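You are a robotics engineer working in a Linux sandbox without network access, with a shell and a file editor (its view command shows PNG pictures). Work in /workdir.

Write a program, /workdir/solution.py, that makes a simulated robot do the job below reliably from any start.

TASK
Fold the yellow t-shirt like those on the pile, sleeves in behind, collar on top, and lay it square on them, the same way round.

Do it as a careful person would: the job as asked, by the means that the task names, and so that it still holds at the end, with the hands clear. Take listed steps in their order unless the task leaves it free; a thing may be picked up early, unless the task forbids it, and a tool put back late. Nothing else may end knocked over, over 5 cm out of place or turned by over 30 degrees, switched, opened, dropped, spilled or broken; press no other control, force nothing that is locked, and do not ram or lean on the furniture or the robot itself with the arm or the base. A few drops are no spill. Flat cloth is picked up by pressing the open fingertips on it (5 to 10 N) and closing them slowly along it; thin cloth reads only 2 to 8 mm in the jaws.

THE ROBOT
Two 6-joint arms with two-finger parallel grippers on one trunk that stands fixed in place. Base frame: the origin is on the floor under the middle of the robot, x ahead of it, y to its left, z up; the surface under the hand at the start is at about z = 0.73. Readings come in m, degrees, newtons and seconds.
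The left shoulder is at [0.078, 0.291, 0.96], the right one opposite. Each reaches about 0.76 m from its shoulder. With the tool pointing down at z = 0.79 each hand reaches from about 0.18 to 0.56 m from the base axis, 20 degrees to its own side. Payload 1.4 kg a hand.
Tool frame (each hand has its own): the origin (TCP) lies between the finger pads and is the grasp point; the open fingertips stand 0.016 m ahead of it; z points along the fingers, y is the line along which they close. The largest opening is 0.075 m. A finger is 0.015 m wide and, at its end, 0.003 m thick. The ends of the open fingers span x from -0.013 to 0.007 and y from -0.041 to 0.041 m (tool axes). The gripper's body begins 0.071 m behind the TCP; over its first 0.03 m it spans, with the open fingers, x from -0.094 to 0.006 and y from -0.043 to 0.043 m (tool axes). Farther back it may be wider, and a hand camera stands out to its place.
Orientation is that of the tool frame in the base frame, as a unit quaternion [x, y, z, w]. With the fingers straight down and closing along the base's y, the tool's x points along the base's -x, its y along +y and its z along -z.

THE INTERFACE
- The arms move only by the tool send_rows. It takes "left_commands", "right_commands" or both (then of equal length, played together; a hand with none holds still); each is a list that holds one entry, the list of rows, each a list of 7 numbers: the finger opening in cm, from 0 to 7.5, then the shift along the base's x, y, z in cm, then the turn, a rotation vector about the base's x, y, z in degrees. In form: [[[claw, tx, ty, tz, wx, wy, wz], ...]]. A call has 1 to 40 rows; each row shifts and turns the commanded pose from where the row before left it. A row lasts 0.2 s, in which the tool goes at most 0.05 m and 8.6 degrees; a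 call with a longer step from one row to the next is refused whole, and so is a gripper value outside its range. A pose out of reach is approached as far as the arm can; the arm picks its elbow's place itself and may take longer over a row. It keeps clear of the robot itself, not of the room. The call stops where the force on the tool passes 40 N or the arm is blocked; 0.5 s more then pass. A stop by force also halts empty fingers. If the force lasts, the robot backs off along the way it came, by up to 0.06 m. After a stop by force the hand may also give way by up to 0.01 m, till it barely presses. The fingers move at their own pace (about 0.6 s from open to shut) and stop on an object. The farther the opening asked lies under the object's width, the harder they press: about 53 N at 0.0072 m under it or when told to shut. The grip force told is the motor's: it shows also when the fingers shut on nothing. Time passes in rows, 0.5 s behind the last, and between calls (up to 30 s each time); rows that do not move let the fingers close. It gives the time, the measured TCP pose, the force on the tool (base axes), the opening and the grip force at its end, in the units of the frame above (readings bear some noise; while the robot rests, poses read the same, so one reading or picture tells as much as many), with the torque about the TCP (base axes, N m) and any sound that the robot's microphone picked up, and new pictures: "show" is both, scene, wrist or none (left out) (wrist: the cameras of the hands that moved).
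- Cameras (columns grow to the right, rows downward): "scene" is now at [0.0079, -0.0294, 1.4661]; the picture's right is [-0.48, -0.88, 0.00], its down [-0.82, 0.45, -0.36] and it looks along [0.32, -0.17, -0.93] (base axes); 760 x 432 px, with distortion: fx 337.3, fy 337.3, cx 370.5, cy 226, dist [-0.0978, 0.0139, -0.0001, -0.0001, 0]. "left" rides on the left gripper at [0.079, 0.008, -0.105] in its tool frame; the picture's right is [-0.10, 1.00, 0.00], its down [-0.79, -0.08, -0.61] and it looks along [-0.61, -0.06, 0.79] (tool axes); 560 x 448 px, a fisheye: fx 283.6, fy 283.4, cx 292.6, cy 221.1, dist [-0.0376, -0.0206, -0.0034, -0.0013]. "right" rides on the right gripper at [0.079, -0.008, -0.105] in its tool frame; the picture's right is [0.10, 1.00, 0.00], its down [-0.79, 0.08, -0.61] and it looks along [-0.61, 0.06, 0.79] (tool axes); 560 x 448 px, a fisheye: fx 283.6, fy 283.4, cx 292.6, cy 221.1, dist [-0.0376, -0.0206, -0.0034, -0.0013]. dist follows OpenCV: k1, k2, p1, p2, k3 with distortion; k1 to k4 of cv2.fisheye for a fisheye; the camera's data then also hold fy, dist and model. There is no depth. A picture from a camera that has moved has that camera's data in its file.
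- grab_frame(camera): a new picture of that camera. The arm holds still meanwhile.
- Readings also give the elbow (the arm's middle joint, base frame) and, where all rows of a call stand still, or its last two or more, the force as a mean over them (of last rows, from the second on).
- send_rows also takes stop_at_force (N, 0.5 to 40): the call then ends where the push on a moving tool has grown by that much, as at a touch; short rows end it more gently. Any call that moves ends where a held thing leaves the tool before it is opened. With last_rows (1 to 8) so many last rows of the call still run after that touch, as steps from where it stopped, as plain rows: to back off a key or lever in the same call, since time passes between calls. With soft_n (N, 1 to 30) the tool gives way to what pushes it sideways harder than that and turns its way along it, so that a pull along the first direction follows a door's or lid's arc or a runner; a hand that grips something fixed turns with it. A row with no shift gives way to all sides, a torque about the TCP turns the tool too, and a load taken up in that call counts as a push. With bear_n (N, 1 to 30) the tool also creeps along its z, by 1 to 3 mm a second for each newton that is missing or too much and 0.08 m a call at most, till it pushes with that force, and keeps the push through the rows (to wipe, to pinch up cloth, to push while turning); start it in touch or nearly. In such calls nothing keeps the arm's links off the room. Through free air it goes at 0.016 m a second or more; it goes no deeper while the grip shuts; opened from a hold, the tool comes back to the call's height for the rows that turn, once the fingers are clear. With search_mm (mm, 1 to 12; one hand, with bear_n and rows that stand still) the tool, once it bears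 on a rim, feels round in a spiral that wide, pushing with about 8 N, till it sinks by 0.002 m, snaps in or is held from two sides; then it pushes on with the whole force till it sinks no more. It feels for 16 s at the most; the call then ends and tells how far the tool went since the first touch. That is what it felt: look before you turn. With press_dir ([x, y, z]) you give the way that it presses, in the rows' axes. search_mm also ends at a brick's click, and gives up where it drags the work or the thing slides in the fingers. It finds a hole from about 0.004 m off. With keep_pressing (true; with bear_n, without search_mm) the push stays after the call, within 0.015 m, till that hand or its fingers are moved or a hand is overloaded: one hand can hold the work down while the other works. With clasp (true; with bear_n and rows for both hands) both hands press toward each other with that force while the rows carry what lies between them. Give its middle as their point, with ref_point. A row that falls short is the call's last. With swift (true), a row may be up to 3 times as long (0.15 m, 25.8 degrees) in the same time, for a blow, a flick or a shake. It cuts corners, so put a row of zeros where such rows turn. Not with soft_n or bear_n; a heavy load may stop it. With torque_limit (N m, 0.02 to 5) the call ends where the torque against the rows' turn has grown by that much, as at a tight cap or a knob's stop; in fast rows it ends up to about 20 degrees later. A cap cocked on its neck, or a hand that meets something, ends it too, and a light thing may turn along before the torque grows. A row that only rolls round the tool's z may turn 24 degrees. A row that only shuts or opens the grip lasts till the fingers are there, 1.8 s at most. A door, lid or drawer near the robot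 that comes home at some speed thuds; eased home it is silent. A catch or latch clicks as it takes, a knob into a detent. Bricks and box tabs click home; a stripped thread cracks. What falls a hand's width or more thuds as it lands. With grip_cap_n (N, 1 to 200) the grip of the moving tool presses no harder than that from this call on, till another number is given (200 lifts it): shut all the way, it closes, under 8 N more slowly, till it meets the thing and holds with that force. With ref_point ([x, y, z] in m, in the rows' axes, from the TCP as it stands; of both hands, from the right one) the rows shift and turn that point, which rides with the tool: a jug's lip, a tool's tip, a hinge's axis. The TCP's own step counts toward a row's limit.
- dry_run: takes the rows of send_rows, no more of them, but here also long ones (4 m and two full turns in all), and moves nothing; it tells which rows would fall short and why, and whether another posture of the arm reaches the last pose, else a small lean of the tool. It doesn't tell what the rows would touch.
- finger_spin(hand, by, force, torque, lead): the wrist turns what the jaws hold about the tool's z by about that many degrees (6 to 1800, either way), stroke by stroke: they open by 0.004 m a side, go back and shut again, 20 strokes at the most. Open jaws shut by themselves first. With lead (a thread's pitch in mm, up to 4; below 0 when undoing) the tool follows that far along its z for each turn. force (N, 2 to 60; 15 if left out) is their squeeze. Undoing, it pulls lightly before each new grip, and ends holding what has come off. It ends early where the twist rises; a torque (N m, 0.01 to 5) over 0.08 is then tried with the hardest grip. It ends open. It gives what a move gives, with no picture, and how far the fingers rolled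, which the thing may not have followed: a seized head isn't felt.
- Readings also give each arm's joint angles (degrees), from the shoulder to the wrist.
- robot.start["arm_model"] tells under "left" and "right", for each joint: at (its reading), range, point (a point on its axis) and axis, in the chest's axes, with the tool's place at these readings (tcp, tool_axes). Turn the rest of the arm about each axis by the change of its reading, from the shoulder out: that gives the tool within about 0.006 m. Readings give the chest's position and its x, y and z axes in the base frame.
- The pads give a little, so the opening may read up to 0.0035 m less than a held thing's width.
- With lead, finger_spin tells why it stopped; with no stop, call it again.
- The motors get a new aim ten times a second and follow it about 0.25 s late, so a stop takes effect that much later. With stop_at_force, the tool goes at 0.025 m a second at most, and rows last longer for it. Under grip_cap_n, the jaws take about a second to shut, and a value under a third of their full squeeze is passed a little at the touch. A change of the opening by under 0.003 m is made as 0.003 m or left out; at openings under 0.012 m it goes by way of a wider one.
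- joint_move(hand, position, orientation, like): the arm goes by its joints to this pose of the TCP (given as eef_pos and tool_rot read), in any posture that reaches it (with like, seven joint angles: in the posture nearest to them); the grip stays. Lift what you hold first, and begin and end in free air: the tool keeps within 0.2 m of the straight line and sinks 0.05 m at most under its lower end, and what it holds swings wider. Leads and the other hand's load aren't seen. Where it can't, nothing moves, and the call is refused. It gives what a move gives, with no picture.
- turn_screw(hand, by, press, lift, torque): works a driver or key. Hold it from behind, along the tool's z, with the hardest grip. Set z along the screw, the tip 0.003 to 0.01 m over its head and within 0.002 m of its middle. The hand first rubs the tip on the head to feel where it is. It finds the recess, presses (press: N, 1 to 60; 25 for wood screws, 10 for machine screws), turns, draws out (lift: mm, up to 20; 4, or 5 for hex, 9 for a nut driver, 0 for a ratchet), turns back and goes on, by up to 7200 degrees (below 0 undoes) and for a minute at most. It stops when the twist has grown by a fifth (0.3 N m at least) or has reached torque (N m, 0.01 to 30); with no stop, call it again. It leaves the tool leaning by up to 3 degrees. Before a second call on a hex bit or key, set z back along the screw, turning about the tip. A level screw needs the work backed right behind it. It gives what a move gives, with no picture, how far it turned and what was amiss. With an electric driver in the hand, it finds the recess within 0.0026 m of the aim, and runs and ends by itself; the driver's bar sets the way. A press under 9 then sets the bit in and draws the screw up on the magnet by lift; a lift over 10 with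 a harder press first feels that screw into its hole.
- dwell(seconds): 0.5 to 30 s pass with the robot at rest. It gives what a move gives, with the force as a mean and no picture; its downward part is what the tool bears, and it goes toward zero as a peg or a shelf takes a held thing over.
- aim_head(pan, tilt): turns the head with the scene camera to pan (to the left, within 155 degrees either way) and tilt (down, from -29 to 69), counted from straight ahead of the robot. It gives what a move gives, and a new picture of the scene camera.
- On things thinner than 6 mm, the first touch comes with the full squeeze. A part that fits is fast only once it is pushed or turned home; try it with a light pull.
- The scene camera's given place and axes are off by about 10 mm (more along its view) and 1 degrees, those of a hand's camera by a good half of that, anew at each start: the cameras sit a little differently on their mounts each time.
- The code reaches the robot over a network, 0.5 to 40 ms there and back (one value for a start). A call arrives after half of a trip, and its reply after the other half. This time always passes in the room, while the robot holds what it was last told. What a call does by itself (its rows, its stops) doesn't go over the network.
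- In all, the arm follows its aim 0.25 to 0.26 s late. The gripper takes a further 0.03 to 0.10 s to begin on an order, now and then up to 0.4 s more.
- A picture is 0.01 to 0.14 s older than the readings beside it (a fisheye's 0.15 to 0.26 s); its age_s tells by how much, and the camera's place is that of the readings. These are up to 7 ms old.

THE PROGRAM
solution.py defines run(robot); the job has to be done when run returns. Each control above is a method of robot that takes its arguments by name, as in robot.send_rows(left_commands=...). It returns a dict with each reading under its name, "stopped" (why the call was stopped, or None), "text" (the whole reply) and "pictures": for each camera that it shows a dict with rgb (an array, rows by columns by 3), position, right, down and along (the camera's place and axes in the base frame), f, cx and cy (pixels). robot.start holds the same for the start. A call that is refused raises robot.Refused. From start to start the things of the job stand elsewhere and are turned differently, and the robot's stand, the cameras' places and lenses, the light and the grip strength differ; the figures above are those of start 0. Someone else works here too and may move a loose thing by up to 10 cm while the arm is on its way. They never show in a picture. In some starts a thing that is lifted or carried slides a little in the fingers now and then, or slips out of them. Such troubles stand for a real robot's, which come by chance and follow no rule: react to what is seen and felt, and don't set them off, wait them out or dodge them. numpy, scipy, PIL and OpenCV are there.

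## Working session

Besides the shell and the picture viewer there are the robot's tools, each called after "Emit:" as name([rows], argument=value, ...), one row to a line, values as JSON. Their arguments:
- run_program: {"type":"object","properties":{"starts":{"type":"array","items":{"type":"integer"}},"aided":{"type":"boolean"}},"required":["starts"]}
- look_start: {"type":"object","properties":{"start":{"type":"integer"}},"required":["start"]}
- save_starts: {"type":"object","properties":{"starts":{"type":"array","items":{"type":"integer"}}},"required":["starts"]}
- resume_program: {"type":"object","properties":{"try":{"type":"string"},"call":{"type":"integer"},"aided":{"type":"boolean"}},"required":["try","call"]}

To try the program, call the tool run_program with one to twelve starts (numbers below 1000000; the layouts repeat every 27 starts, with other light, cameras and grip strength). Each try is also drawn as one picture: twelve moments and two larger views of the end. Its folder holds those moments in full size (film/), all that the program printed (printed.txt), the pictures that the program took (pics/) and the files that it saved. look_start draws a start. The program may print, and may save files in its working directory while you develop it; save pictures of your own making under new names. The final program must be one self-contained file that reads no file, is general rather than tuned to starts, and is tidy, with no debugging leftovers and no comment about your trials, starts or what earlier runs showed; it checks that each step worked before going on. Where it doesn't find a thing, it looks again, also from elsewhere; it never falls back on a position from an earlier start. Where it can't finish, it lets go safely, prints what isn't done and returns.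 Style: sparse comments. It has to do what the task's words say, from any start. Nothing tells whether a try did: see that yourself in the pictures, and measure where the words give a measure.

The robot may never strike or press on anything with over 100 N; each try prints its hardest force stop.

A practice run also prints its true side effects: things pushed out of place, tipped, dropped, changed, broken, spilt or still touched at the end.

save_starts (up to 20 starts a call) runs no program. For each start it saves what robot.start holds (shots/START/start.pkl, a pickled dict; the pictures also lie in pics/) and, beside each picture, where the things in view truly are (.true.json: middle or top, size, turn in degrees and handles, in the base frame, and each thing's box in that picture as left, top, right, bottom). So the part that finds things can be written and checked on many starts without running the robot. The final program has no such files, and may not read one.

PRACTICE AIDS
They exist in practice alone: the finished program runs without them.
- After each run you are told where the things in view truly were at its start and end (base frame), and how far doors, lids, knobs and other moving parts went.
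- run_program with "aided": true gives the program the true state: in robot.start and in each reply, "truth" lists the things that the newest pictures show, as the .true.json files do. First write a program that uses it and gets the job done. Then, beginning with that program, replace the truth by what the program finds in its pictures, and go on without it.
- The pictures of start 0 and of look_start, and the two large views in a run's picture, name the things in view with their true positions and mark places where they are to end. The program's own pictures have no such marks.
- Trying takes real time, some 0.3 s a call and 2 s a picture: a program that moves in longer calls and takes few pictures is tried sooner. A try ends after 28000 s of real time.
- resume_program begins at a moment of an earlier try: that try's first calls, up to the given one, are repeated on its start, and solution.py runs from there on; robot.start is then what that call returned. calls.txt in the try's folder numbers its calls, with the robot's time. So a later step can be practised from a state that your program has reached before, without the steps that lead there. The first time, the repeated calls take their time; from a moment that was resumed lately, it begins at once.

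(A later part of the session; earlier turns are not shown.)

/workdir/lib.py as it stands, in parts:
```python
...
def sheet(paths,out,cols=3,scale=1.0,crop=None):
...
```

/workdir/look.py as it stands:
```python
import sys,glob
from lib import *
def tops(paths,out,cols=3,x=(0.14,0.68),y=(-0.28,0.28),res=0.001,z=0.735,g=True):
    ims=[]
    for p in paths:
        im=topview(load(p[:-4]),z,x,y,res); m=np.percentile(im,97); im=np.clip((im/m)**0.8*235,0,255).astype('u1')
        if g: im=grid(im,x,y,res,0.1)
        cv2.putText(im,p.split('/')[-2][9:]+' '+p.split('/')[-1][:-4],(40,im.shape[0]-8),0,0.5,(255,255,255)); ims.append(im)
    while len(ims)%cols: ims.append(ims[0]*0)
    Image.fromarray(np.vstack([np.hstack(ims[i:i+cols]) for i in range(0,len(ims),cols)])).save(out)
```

View /workdir/v/b.png

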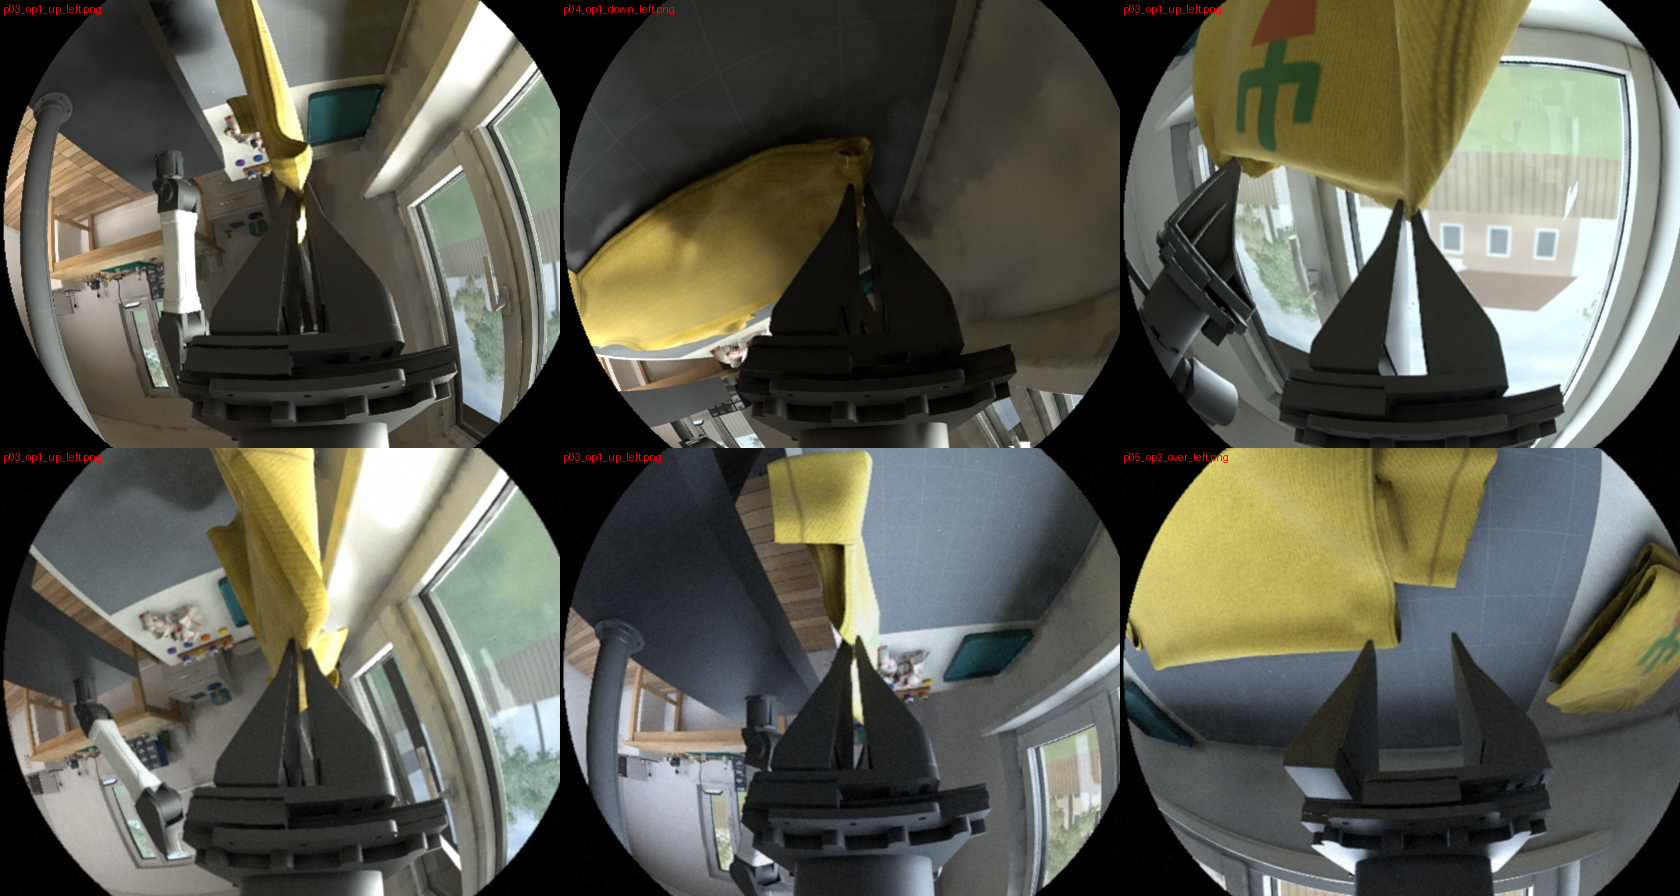

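View /workdir/runs/017_start20/film.png

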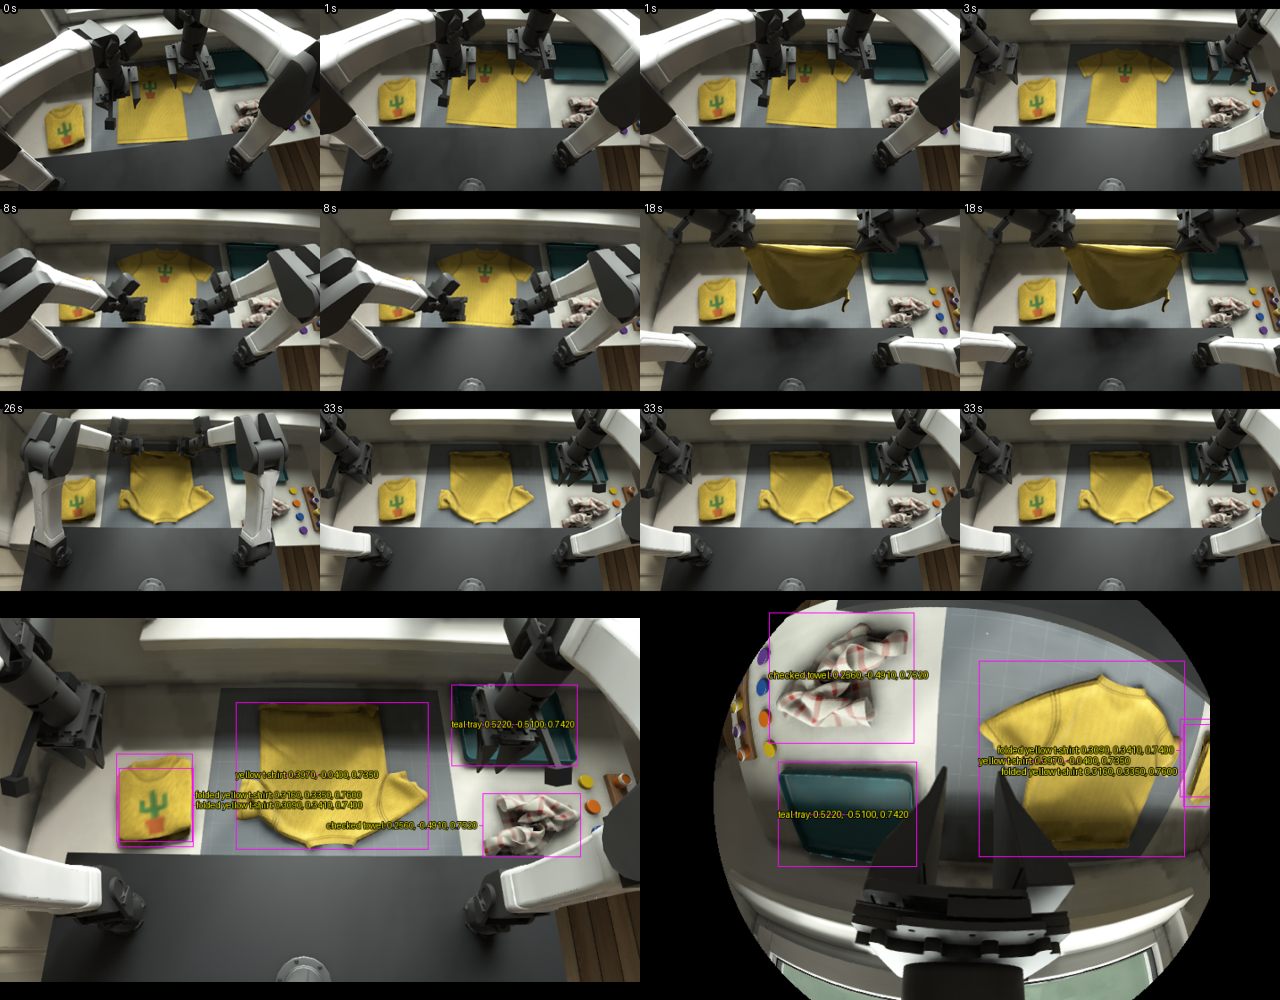

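```bash
cd /workdir && sed -n '/^def fit_pose/,$p' exp_015.py | cut -c1-330 | grep -v '^LAYOUT'; ls runs/010_start8 | grep scene.png | tr '\n' ' '; python3 - <<'E'
from look import *
P=[]
for t in ('op2_park','op3_park'):
    P+= [glob.glob(f'runs/010_start{s}/p*_{t}_scene.png')[0] for s in (8,14,2,26)]
P+=[sorted(glob.glob(f'runs/015_start{s}/p*_op3_park_scene.png'))[0] for s in (10,3,19,8)]
tops(P,'v/a.png',4,x=(0.14,0.66),y=(-0.28,0.24),res=0.0016,g=True)
E
```

```text
def fit_pose(model, seen):
    m, p = A(model), A(seen)[:, :2]; zm = (m - m.mean(0)) @ [1, 1j]; zp = (p - p.mean(0)) @ [1, 1j]
    a = np.degrees(np.angle((zp * zm.conj()).sum())); c = m.mean(0)
    return A([*p.mean(0), TABLE]) - unit(a) * c[0] - unit(a + 90) * c[1], a

def radial(h, p): return np.degrees(np.arctan2(p[1] - 0.3 * SIDE[h], p[0] - 0.06))


def pair(p, a, tilt, w=0.068, **k):
    tips = {h: p + unit(a + 90) * w * SIDE[h] for h in SIDE}
    return (tips, {h: ((a - 15 * SIDE[h] + radial(h, tips[h])) / 2, tilt, 0) for h in SIDE}, k)

def shoulders(b, G, a, tag, z0=0.0, w=0.083, opening=4.0, force=8):
    ev = unit(a + 90)
    pinch(b, {h: G + ev * SIDE[h] * w for h in SIDE}, {h: (a - 15 * SIDE[h], 25, 0) for h in SIDE}, opening, tag, z0, force, sweep={h: -ev * SIDE[h] * (w - 0.068) for h in SIDE})

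def spread(b, a, tag, down=0.012, hands=SIDE):
    b.go([{**{h: (b.cmd[h][0] - UP * down,) for h in hands}, 'n': 2}, {**{h: (b.cmd[h][0] - UP * down + unit(a + 90) * SIDE[h] * 0.012, None, 3.5) for h in hands}, 'n': 4},
          {**{h: (b.cmd[h][0] + unit(a + 90) * SIDE[h] * 0.015 + UP * 0.04,) for h in hands}, 'n': 3}], tag + ' free')

def strip_pose(b):
    t = b.shirt(); o = A(t['own_corners']); N = A([*t['neck'][:2], TABLE]); d = N - (o[0] + o[1]) / 2
    return N, np.degrees(np.arctan2(d[1], d[0]))


def gather(b, G, a, half, lean, tag, depth=0.028, force=7, tilt=15):
    ev = unit(a + 90); out = {h: ev * SIDE[h] for h in SIDE}; g0 = 4.0 if lean > 30 else 4.5
    ang = b.room.postures({h: G + out[h] * (half - depth) + UP * 0.004 for h in SIDE}, {h: (a, tilt, -SIDE[h] * lean) for h in SIDE}, (3, 1, 3))[0]
    Y = {h: turn(ang[h]).apply([0, -SIDE[h], 0]) for h in SIDE}
    def tip(h, v, g): return G + out[h] * v + Y[h] * (g / 200 + 0.004)
    b.go(route(b, [({h: tip(h, half + 0.06, g0) + UP * 0.1 for h in SIDE}, ang, dict(claw=g0))], (3, 1, 3)) + [{h: (tip(h, half + 0.014, g0) + UP * 0.03, turn(ang[h])) for h in SIDE}], tag + ' over', show='wrist')
    off = {h: (b.cmd[h][0] - b.pose(h)[0]) * [0.6, 0.6, 0] + UP * 0.004 for h in SIDE}
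    press = {h: off[h] - give(h, G + out[h] * half, ang[h]) * force for h in SIDE}
    way = [{**{h: (tip(h, half + 0.014, g0) + off[h],) for h in SIDE}, 'n': 2}, {**{h: (tip(h, half + 0.014, g0) + press[h],) for h in SIDE}, 'n': 2}]
    n = 7
    if lean > 30:
        way += [{**{h: (tip(h, half - depth - 0.005, g0) + press[h],) for h in SIDE}, 'n': 5}]; n = 4
    for j in range(1, n + 1):
        g = g0 - (g0 - 1.3) * j / n; v = half - depth - 0.005 if lean > 30 else half + 0.014 - (depth + 0.014) * (g0 - g) / g0
        way.append({h: (tip(h, v, g) + press[h] - UP * 0.0015 * (j % 2), None, g) for h in SIDE})
    way.append({h: (tip(h, half - depth, 0.5) + press[h] - UP * 0.002, None, 0) for h in SIDE})
    b.go(way, tag + ' shut', show='wrist')
    return {h: ang[h] - [a, 0, 0] for h in SIDE}, half - depth - 0.004

def halve(b, k):
    N, a = strip_pose(b); eu, ev = unit(a), unit(a + 90); S = (1, 0.5, 1)
    if k == 4:
        L = min(0.352, 0.385 + (b.room.wall - 0.075 - N[0]) / eu[0]); G = N + eu * (L - 0.385)
        shoulders(b, G, a, 'op3')
        c = 0.05; top = L - 0.205 + 0.015; h = L - c + 0.012
        O = G + eu * (0.29 - G[0]) / eu[0]; run = h - top; u0 = (G - O) @ eu
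        at = lambda u, z, tilt, **kk: pair(O + eu * u + UP * z, a, tilt, **kk)
        up = [at(u0 - 0.008, 0.03, 30, n=3), at(min(u0 - 0.05, (b.room.wall - 0.13 - O[0])), 0.13, 40, step=0.025), at(run + 0.03, 0.24, 55, step=0.025), at(run, h, 60, step=0.02)]
        b.go(route(b, up, S), 'op3 up', show='scene')
        end = L - 0.205
        b.go(route(b, [at(0, top, 20, step=0.02), at(0.008, top - 0.025, 20, step=0.015), at(end * 0.6, top * 0.5, 25, step=0.02), at(end, 0.028, 25, step=0.015)], S), 'op3 down')
        spread(b, a, 'op3')
    else:
        ug = 0.18 if k < 2 else 0.192; G = N + eu * (ug - 0.385); h = [0.165, 0.14, 0.215, 0.215][k]; pull = [0.03, 0.08, 0, 0][k]; w = 0.068
        O = G + eu * ([0.26, 0.25, 0.29, 0.29][k] - G[0]) / eu[0]; u0 = (G - O) @ eu; run = pull + min(h, 0.2) - 0.015
        rel = {hh: A([-90 * SIDE[hh], 30, 0]) for hh in SIDE}
        def at(u, z, **kk): return ({hh: O + eu * u + UP * z + ev * w * SIDE[hh] for hh in SIDE}, {hh: rel[hh] + [a, 0, 0] for hh in SIDE}, kk)
        if k < 2: pinch(b, *at(u0, 0)[:2], 4.0, 'op3')
        else: rel, w = gather(b, G, a, 0.092, 15 if k == 2 else 52, 'op3', 0.028 if k == 2 else 0.035)
        b.go(route(b, [at(u0 + 0.005, 0.03, n=3), at((u0 + run) / 2 + 0.01, h * 0.7, step=0.02), at(run, h, step=0.02)]), 'op3 up', show='both')
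        way = [at(run - 0.02, h - 0.012, step=0.02), at(pull + 0.03, 0.045, step=0.02), at(0, 0.018, step=0.015)]
        if k < 2: release(b, SIDE, -eu, 'op3', route(b, way))
        else: b.go(route(b, way), 'op3 down'); withdraw(b, a, 'op3')
    park(b, 'op3', 0.42)
    return a

def withdraw(b, a, tag, hands=SIDE):
    out = {h: unit(a + 90) * SIDE[h] for h in hands}
    b.go([{**{h: (b.cmd[h][0] + out[h] * 0.012 - UP * 0.004, None, 3.0) for h in hands}, 'n': 3}, {**{h: (b.cmd[h][0] + out[h] * 0.05 + UP * 0.005,) for h in hands}, 'n': 3},
          {**{h: (b.cmd[h][0] + out[h] * 0.055 + UP * 0.05,) for h in hands}, 'n': 2}], tag + ' free')

def stack(b, a, lean):
    t = b.shirt(); N = A([*t['neck'][:2], TABLE]); eu = unit(a); G = N - eu * 0.045
    G += unit(a + 90) * ((A(t['centre']) - G) @ unit(a + 90)) * 0.5
    rel, w = gather(b, G, a, 0.097, lean, 'op4', 0.03)
    C, ap = b.room.pile; e2 = unit(ap); S = (1, 0.5, 0.5); L = 0.145
    def two(p, aa, **k): return ({h: p + unit(aa + 90) * w * SIDE[h] for h in SIDE}, {h: rel[h] + [aa, 10, 0] for h in SIDE}, k)
    d = (C + e2 * 0.048 - unit(ap + 90) * w - A([0.06, -0.3, 0])) * [1, 1, 0]; short = d * max(0, 1 - 0.73 / np.linalg.norm(d)); log('short', short)
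    def on(u, z, **k): return two(C - short + e2 * u + UP * (0.041 + z), ap, **k)
    top = G - eu * 0.06 + UP * (L + 0.08); there = C - short - e2 * 0.09 + UP * (L + 0.08)
    b.go(route(b, [two(G + UP * 0.04 - eu * 0.008, a, n=3), two(G - eu * 0.05 + UP * 0.14, a, step=0.025), two(top, a, step=0.025)], S), 'op4 up', show='both')
    b.go(route(b, [two(top + (there - top) * f, a + (ap - a) * f, step=0.025) for f in (0.33, 0.66, 1)] + [on(-0.09, L + 0.03, n=2), on(-0.088, L, step=0.015), on(-0.04, L - 0.035, step=0.02), on(0.02, 0.07, step=0.02), on(0.048, 0.022, step=0.015)], S), 'op4 down', show='both')
    if short.any():
        withdraw(b, ap, 'op4', ['right'])
        b.go([{'right': (b.cmd['right'][0] + A([-0.05, -0.2, 0.08]),)}], 'op4 short', show='scene')
        b.go([{'left': (b.cmd['left'][0] + short,), 'step': 0.012}], 'op4 drag')
        withdraw(b, ap, 'op4', ['left'])
    else: withdraw(b, ap, 'op4')
    b.go([{h: (b.cmd[h][0] + UP * 0.06 + A([-0.03, 0, 0]),) for h in SIDE}, {'left': (A([0.22, 0.56, 1.02]), turn((45, 10, 0))), 'right': (A([0.3, -0.1, 0.96]), turn((20, 20, 0)))}], 'away', show='scene')
    t = b.shirt(); log('   ', t['corners'], t['own_corners'], t['neck'], t['top_z'])

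def strip(b):
    t = b.shirt(); o = t['own_corners']
    H0, a0 = fit_pose([(0, 0.1505), (0, -0.1505), (0.385, 0)], [o[0], o[1], t['neck']])
    s, y, a, f1, f2, H = plan(b, H0, a0)
    side(b, H0, a0, H, a, s, f1, 'op1', 0.0, 0.15)
    t = b.shirt(); o = t['own_corners']
    H, a = fit_pose([(0, -s * 0.1505), (0.305, -s * 0.23), (0.385, 0)], [o[(1 + s) // 2], o[2 if s > 0 else 3], t['neck']])
    side(b, H, a, H, a, -s, f2, 'op2', 0.0, 0.145)

def run(robot):
    b = Bot(robot); k, L = LAYOUT[round(robot.start['pictures']['scene']['f'], 2)]
    b.room = Room(L['wall'], L['left'], (A([*L['C'], TABLE]), L['ap']))
    if robot.start['time'] < 1: robot.aim_head(pan=0, tilt=69); strip(b)
    stack(b, halve(b, k % 10), [15, 50][k // 10])
p02_op1_up_scene.png p03_op1_park_scene.png p05_op2_up_scene.png p06_op2_park_scene.png p08_op3_up_scene.png p09_op3_park_scene.png p11_carry_up_scene.png p12_carry_down_scene.png p13_away_scene.png 
```

View /workdir/v/a.png

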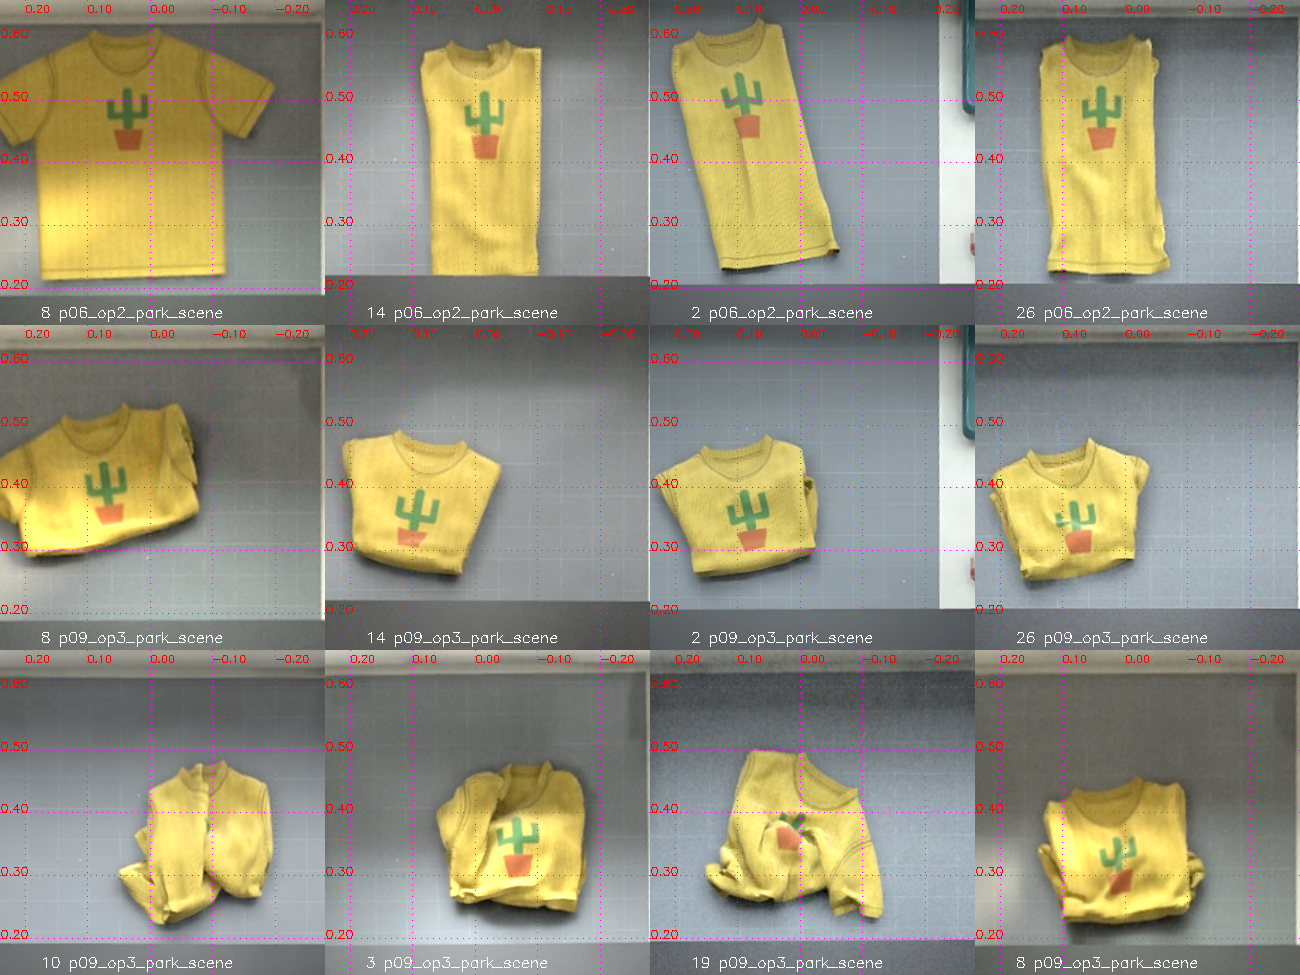

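```bash
cd /workdir && sed -n '/^def park/,/^def fit_pose/p' exp_015.py | cut -c1-330; echo ------; sed -n '/^def side/,/^def [a-z]*(b, [^H]/p' exp_010.py | cut -c1-330 | head -40; grep -n "^def " exp_015.py exp_010.py
```

```text
def park(b, tag, y=0.3):
    now = {h: angles_of(b.cmd[h][1]) for h in SIDE}
    mid = {h: A([np.clip(b.cmd[h][0][0], 0.26, b.room.wall - 0.17), b.cmd[h][0][1] + 0.08 * SIDE[h] * (abs(b.cmd[h][0][1]) < 0.25), max(0.86, b.cmd[h][0][2])]) for h in SIDE}
    b.go(route(b, [(mid, now, {})]) + [{h: (A([0.28, (y if h == 'left' else -0.3), 0.96]), turn((0, 0, 0))) for h in SIDE}], tag + ' park', show='scene')
    t = b.shirt(); log('   ', t['corners'], t['own_corners'], t['neck'], t['top_z'])

def set_grips(b, H, a, s):
    x = (H + unit(a + 90) * s * V)[0]; c = unit(a)[0]
    U['near'] = float(np.clip((0.232 - x) / c, 0.03, 0.06)); U['far'] = float(np.clip((b.room.wall - 0.085 - x) / c, 0.32, 0.348))

def line(H, a, far, v, z, slack=0.0):
    role = {far: 'far', other(far): 'near'}
    tips = {h: H + unit(a) * (U[r] + (slack if r == 'far' else -slack)) + unit(a + 90) * v + UP * z for h, r in role.items()}
    return tips, {h: (a - 90 * SIDE[h] * (r == 'near'), TILT[r], 0) for h, r in role.items()}

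def line_cost(b, H, a, far, s, start=None):
    c = 0
    for (H_, a_, v, z, st) in [(*(start or (H, a)), s * V, 0, (1.5, 1, 30)), (H, a, s * (V - 0.14), 0.145, (1.5, 0.5, 0.5)), (H, a, s * V, 0.012, (1.5, 1, 1))]:
        c += b.room.postures(*line(H_, a_, far, v, z), st)[2]
    return c

def plan(b, H, a):
    best = []
    for s in (1, -1):
        for y in (-0.08, -0.05, -0.02, 0.01, 0.04, 0.07):
            shift = (y - (H + unit(a) * 0.19)[1])
            if shift * s < 0.015 or shift * s > 0.2: continue
            for da in {0, -np.clip(a, -6, 6)}:
                a1 = a + da; H1 = H + unit(a) * 0.19 + A([0, shift, 0]) - unit(a1) * 0.19
                if shift * s < 0.015 + 0.17 * np.radians(abs(da)): continue
                set_grips(b, H, a, s); c1, f1 = min((line_cost(b, H1, a1, f, s, (H, a)), f) for f in SIDE)
                set_grips(b, H1, a1, -s); c2, f2 = min((line_cost(b, H1, a1, f, -s), f) for f in SIDE)
                C, ap = b.room.pile; edge = min(((C + unit(ap) * i + unit(ap + 90) * -0.095) - H1) @ unit(a1 + 90) for i in (-0.105, 0.105))
                best.append((c1 + c2 + 1000 * abs(shift) + 5 * abs(da) + 1e5 * max(0, 0.15 - edge), s, y, a1, f1, f2, H1))
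    best.sort(key=lambda t: t[0]); log('plan', [(int(t[0]), *t[1:3], int(t[3]), *t[4:6]) for t in best[:3]])
    return best[0][1:]

def side(b, H0, a0, H, a, s, far, tag, extra, top):
    set_grips(b, H0, a0, s)
    pinch(b, *line(H0, a0, far, s * V, 0), 4.0, tag)
    p0 = line(H0, a0, far, s * V, 0, 0.002)[0]
    tips, wish = line(H, a, far, s * (V - top), top, 0.002)
    def at(v, z, **k): return (*line(H, a, far, s * (V + v), z, 0.002), k)
    def rise(f, **k): return ({h: p0[h] + (tips[h] - p0[h]) * [f ** 1.3, f ** 1.3, f] for h in p0}, wish, k)
    way = route(b, [rise(0.2, n=3), rise(0.45, step=0.025), rise(0.7, step=0.025), rise(1, step=0.025),
                    at(-top + 0.012, top - 0.004, step=0.015), at(-top + 0.035, top - 0.022, step=0.02), at(-0.075, 0.085, step=0.02), at(-0.035, 0.045, step=0.02), at(-0.008, 0.02, step=0.015), at(extra, 0.012, step=0.015)])
    b.go(way[:4], tag + ' up', show='both')
    release(b, SIDE, unit(a + 90) * s, tag, way[4:]); park(b, tag)


def fit_pose(model, seen):
------
def side(b, H0, a0, H, a, s, far, tag, extra, top):
    set_grips(b, H0, a0, s)
    pinch(b, *line(H0, a0, far, s * V, 0), 4.0, tag)
    p0 = line(H0, a0, far, s * V, 0, 0.002)[0]
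    tips, wish = line(H, a, far, s * (V - top), top, 0.002)
    def at(v, z, **k): return (*line(H, a, far, s * (V + v), z, 0.002), k)
    def rise(f, **k): return ({h: p0[h] + (tips[h] - p0[h]) * [f ** 1.3, f ** 1.3, f] for h in p0}, wish, k)
    way = route(b, [rise(0.2, n=3), rise(0.45, step=0.025), rise(0.7, step=0.025), rise(1, step=0.025),
                    at(-top + 0.012, top - 0.004, step=0.015), at(-top + 0.035, top - 0.022, step=0.02), at(-0.075, 0.085, step=0.02), at(-0.035, 0.045, step=0.02), at(-0.008, 0.02, step=0.015), at(extra, 0.012, step=0.015)])
    b.go(way[:4], tag + ' up', show='both')
    release(b, SIDE, unit(a + 90) * s, tag, way[4:]); park(b, tag)

def fit_pose(model, seen):
    m, p = A(model), A(seen)[:, :2]; zm = (m - m.mean(0)) @ [1, 1j]; zp = (p - p.mean(0)) @ [1, 1j]
    a = np.degrees(np.angle((zp * zm.conj()).sum())); c = m.mean(0)
    return A([*p.mean(0), TABLE]) - unit(a) * c[0] - unit(a + 90) * c[1], a

def fold(b):
    t = b.shirt(); o = t['own_corners']
    H0, a0 = fit_pose([(0, 0.1505), (0, -0.1505), (0.385, 0)], [o[0], o[1], t['neck']])
    s, y, a, f1, f2, H = plan(b, H0, a0)
    side(b, H0, a0, H, a, s, f1, 'op1', 0.0, 0.15)
    t = b.shirt(); o = t['own_corners']
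    H, a = fit_pose([(0, -s * 0.1505), (0.305, -s * 0.23), (0.385, 0)], [o[(1 + s) // 2], o[2 if s > 0 else 3], t['neck']])
    log('pose', H, a)
    side(b, H, a, H, a, -s, f2, 'op2', 0.0, 0.145)
    c = A(b.shirt()['centre']); eu, ev = unit(a), unit(a + 90); H = H + ev * ((c - H) @ ev) * 0.7 + eu * ((A(b.shirt()['neck']) - H) @ eu - 0.385)
    def pair(p, a, w=0.066, **k): return ({h: p + unit(a + 90) * w * SIDE[h] for h in SIDE}, {h: (a - 90 * SIDE[h], 30, 0) for h in SIDE}, k)
    pinch(b, *pair(H + eu * 0.19, a, 0.065)[:2], 4.0, 'op3')
    C, ap = b.room.pile; a2 = float(np.clip(ap, -15, 15)); e2 = unit(a2)
    F = A([np.clip(C[0] - 0.1 + 0.3 * np.sin(np.radians(ap)) * 0.6, 0.26, b.room.wall - 0.31), min(0.08, C[1] - 0.27), TABLE]); F[1] -= 0.1 * np.sin(np.radians(a2))
    top = min(0.33, (b.room.wall - 0.11 - H[0]) / eu[0])
    way = route(b, [pair(H + eu * 0.195 + UP * 0.03, a, n=3), pair(H + eu * (0.19 + top) / 2 + UP * 0.13, a, step=0.025), pair(H + eu * top + UP * 0.22, a, step=0.025), pair(F + e2 * 0.21 + UP * 0.215, a2, step=0.02),
                    pair(F + e2 * 0.2 + UP * 0.19, a2, step=0.02), pair(F + e2 * 0.13 + UP * 0.12, a2, step=0.025), pair(F + e2 * 0.06 + UP * 0.05, a2, step=0.025), pair(F + UP * 0.018, a2, step=0.015)])
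    b.go(way[:4], 'op3 up', show='both')
    release(b, SIDE, -e2, 'op3', way[4:]); park(b, 'op3', 0.42)
    return a2

def carry(b, a0, k):
exp_015.py:7:def other(h): return 'left' if h == 'right' else 'right'
exp_015.py:9:def route(b, stops, stiff=(1.5, 1, 1), guess=None):
exp_015.py:19:def pinch(b, P, wish, opening, tag, z0=0.0, force=8, sweep=None):
exp_015.py:42:def release(b, hands, out, tag, way=(), claw=3.0, show=None):
exp_015.py:47:def park(b, tag, y=0.3):
exp_015.py:53:def set_grips(b, H, a, s):
exp_015.py:57:def line(H, a, far, v, z, slack=0.0):
exp_015.py:62:def line_cost(b, H, a, far, s, start=None):
exp_015.py:68:def plan(b, H, a):
exp_015.py:84:def side(b, H0, a0, H, a, s, far, tag, extra, top):
exp_015.py:97:def fit_pose(model, seen):
exp_015.py:102:def radial(h, p): return np.degrees(np.arctan2(p[1] - 0.3 * SIDE[h], p[0] - 0.06))
exp_015.py:105:def pair(p, a, tilt, w=0.068, **k):
exp_015.py:109:def shoulders(b, G, a, tag, z0=0.0, w=0.083, opening=4.0, force=8):
exp_015.py:113:def spread(b, a, tag, down=0.012, hands=SIDE):
exp_015.py:117:def strip_pose(b):
exp_015.py:122:def gather(b, G, a, half, lean, tag, depth=0.028, force=7, tilt=15):
exp_015.py:141:def halve(b, k):
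exp_015.py:168:def withdraw(b, a, tag, hands=SIDE):
exp_015.py:173:def stack(b, a, lean):
exp_015.py:193:def strip(b):
exp_015.py:203:def run(robot):
exp_010.py:7:def other(h): return 'left' if h == 'right' else 'right'
exp_010.py:9:def route(b, stops, stiff=(1.5, 1, 1), guess=None):
exp_010.py:19:def pinch(b, P, wish, opening, tag, z0=0.0, force=8):
exp_010.py:41:def release(b, hands, out, tag, way=(), claw=3.0, show=None):
exp_010.py:46:def park(b, tag, y=0.3):
exp_010.py:52:def set_grips(b, H, a, s):
exp_010.py:56:def line(H, a, far, v, z, slack=0.0):
exp_010.py:61:def line_cost(b, H, a, far, s, start=None):
exp_010.py:67:def plan(b, H, a):
exp_010.py:83:def side(b, H0, a0, H, a, s, far, tag, extra, top):
exp_010.py:95:def fit_pose(model, seen):
exp_010.py:100:def fold(b):
exp_010.py:121:def carry(b, a0, k):
exp_010.py:146:def run(robot):
```

```bash
cd /workdir && for s in 14 2 26; do grep -A1 -h 'op2 park\|op3 park' runs/010_start$s/log.txt | grep -v '^op\|--'; done; cat runs/013_start14/log.txt | cut -c1-250; sed -n 1,6p exp_010.py; sed -n 1,6p exp_015.py | cut -c1-200;  sed -n '/^def set_grips/,/^def plan/p' exp_010.py; python3 - <<'E'
from lib import *
import glob
P=sorted(glob.glob('runs/013_start14/p*_scene.png'))
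sheet(P,'v/a.png',3,1.0,crop=(130,0,610,300))
E
```

```text
    [[0.182, -0.105, 0.747], [0.544, -0.11, 0.747], [0.536, 0.072, 0.745], [0.18, 0.06, 0.732]] [[0.183, 0.002, 0.732], [0.188, -0.06, 0.732], [0.496, 0.004, 0.742], [0.485, -0.01, 0.731]] [0.551, -0.021, 0.732] 0.754
    [[0.403, -0.047, 0.743], [0.435, 0.198, 0.74], [0.277, 0.185, 0.736], [0.236, 0.012, 0.741]] [[0.427, 0.16, 0.732], [0.393, 0.008, 0.735], [0.407, 0.057, 0.732], [0.419, 0.118, 0.731]] [0.443, 0.063, 0.732] 0.766
    [[0.245, -0.072, 0.733], [0.602, 0.019, 0.739], [0.554, 0.195, 0.731], [0.215, 0.117, 0.738]] [[0.234, 0.065, 0.732], [0.241, -0.061, 0.732], [0.504, 0.075, 0.736], [0.526, 0.088, 0.731]] [0.596, 0.102, 0.732] 0.756
    [[0.287, -0.034, 0.752], [0.452, -0.004, 0.737], [0.398, 0.22, 0.747], [0.248, 0.157, 0.753]] [[0.401, 0.151, 0.736], [0.404, -0.004, 0.733], [0.391, 0.083, 0.735], [0.413, 0.139, 0.732]] [0.452, 0.092, 0.732] 0.769
    ! the left wrist leant on something, up to 6 N
    [[0.273, -0.018, 0.741], [0.43, -0.036, 0.738], [0.394, 0.208, 0.747], [0.242, 0.16, 0.743]] [[0.394, 0.185, 0.737], [0.402, 0.0, 0.732], [0.432, 0.041, 0.737], [0.383, 0.109, 0.735]] [0.447, 0.1, 0.732] 0.767
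op3 over   r6 t46.3 | l 0.522 0.061 0.762 (-14 26 0) e[ 5  0 12] Fz 1 g 39.2/0 | r 0.518 -0.105 0.760 (16 25 0) e[-1  0 10] Fz 2 g 40.7/0
op3 shut   r30 t50.1 | l 0.518 0.050 0.739 (-14 31 -1) e[28 -9 41] Fz 11 g 4.0/21 | r 0.517 -0.092 0.736 (16 30 0) e[21  8 36] Fz 9 g 3.6/11
op3 up     r89 t54.1 | l 0.498 0.048 1.026 (-22 59 0) e[ 1  2 -8] Fz -2 g 4.0/21 | r 0.493 -0.090 1.023 (21 58 0) e[ -8   0 -11] Fz -3 g 3.6/10
op3 half   r145 t58.7 | l 0.258 0.041 0.903 (-30 35 -1) e[4 1 3] Fz 1 g 4.0/21 | r 0.254 -0.094 0.903 (28 34 1) e[-3  1  3] Fz 1 g 3.6/11
op3 down   r206 t63.0 | l 0.406 0.047 0.757 (-27 32 -2) e[-3  4  5] Fz 1 g 4.0/21 | r 0.399 -0.095 0.756 (25 27 3) e[-12  -3   4] Fz 1 g 3.6/10
op3 free   r244 t65.3 | l 0.405 0.063 0.787 (-27 32 -2) e[-3  4 -5] Fz -2 g 34.6/0 | r 0.402 -0.110 0.787 (25 26 3) e[-10  -3  -5] Fz -2 g 34.6/0
op3 park   r251 t68.3 | l 0.281 0.418 0.962 (0 0 0) e[ 1 -2  2] Fz -2 g 34.6/0 | r 0.271 -0.299 0.959 (0 0 1) e[-9  1 -1] Fz -3 g 34.6/0
    [[0.428, -0.112, 0.744], [0.422, 0.068, 0.737], [0.32, 0.118, 0.736], [0.278, -0.112, 0.744]] [[0.338, -0.012, 0.731], [0.339, -0.069, 0.731], [0.317, -0.103, 0.746], [0.348, 0.053, 0.739]] [0.438, -0.023, 0.732] 0.774
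op4 over   r257 t71.7 | l 0.396 0.069 0.777 (-14 25 0) e[0 5 7] Fz 0 g 48.6/0 | r 0.395 -0.112 0.777 (16 25 0) e[-5  0  7] Fz 2 g 48.6/0
op4 shut   r328 t75.9 | l 0.400 0.042 0.738 (-13 32 -2) e[ 30 -17  36] Fz 12 g 5.0/54 | r 0.404 -0.093 0.736 (16 32 1) e[29 15 32] Fz 13 g 4.3/54
short [0. 0. 0.]
op4 up     r394 t79.0 | l 0.317 0.046 0.955 (-28 40 0) e[ 0  3 -5] Fz -1 g 5.0/54 | r 0.313 -0.095 0.957 (27 38 1) e[-6 -1 -3] Fz -2 g 4.0/54
op4 down   r596 t87.3 | l 0.453 0.431 0.803 (-10 39 0) e[-4  0  4] Fz 0 g 5.0/54 | r 0.392 0.306 0.807 (29 61 2) e[-7 -2  8] Fz 2 g 4.3/53
op4 free   r647 t90.3 | l 0.460 0.445 0.835 (-9 39 0) e[-3  1 -4] Fz -3 g 34.9/0 | r 0.388 0.292 0.832 (30 61 2) e[-5 -2 -7] Fz -1 g 34.6/0
away       r652 t93.5 | l 0.202 0.579 1.001 (44 20 0) e[ 2 -1  1] Fz -3 g 34.9/0 | r 0.296 -0.098 0.961 (20 20 0) e[-4  2  1] Fz 0 g 34.6/0
    [[0.241, 0.25, 0.745], [0.503, 0.387, 0.766], [0.395, 0.499, 0.759], [0.22, 0.299, 0.732]] [[0.277, 0.303, 0.742], [0.254, 0.289, 0.732], [0.352, 0.311, 0.737], [0.444, 0.447, 0.772]] [0.474, 0.347, 0.772] 0.816

VARIANT = {669.4: 0, 627.1: 1, 684.7: 2, 628.6: 3, 689.3: 4, 667.1: 5, 695.1: 0, 641.0: 1, 699.8: 2, 651.6: 3, 707.8: 4, 705.6: 1}
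V = 0.092
U = {'far': 0.348, 'near': 0.025}
TILT = {'far': 32, 'near': -5}


VARIANT = {669.4: 0, 627.1: 1, 684.7: 2, 628.6: 3, 689.3: 4, 667.1: 5, 695.1: 0, 641.0: 1, 699.8: 2, 651.6: 3, 707.8: 4, 705.6: 1}
V = 0.092
U = {'far': 0.348, 'near': 0.025}
TILT = {'far': 32, 'near': 20}

def set_grips(b, H, a, s):
    x = (H + unit(a + 90) * s * V)[0]; c = unit(a)[0]
    U['near'] = float(np.clip((0.236 - x) / c, 0.025, 0.06)); U['far'] = float(np.clip((b.room.wall - 0.085 - x) / c, 0.32, 0.348))

def line(H, a, far, v, z, slack=0.0):
    role = {far: 'far', other(far): 'near'}
    tips = {h: H + unit(a) * (U[r] + (slack if r == 'far' else -slack)) + unit(a + 90) * v + UP * z for h, r in role.items()}
    return tips, {h: (a, TILT[r], 0) for h, r in role.items()}

def line_cost(b, H, a, far, s, start=None):
    c = 0
    for (H_, a_, v, z, st) in [(*(start or (H, a)), s * V, 0, (1.5, 1, 30)), (H, a, s * (V - 0.14), 0.145, (1.5, 0.5, 0.5)), (H, a, s * V, 0.012, (1.5, 1, 1))]:
        c += b.room.postures(*line(H_, a_, far, v, z), st)[2]
    return c

def plan(b, H, a):
```

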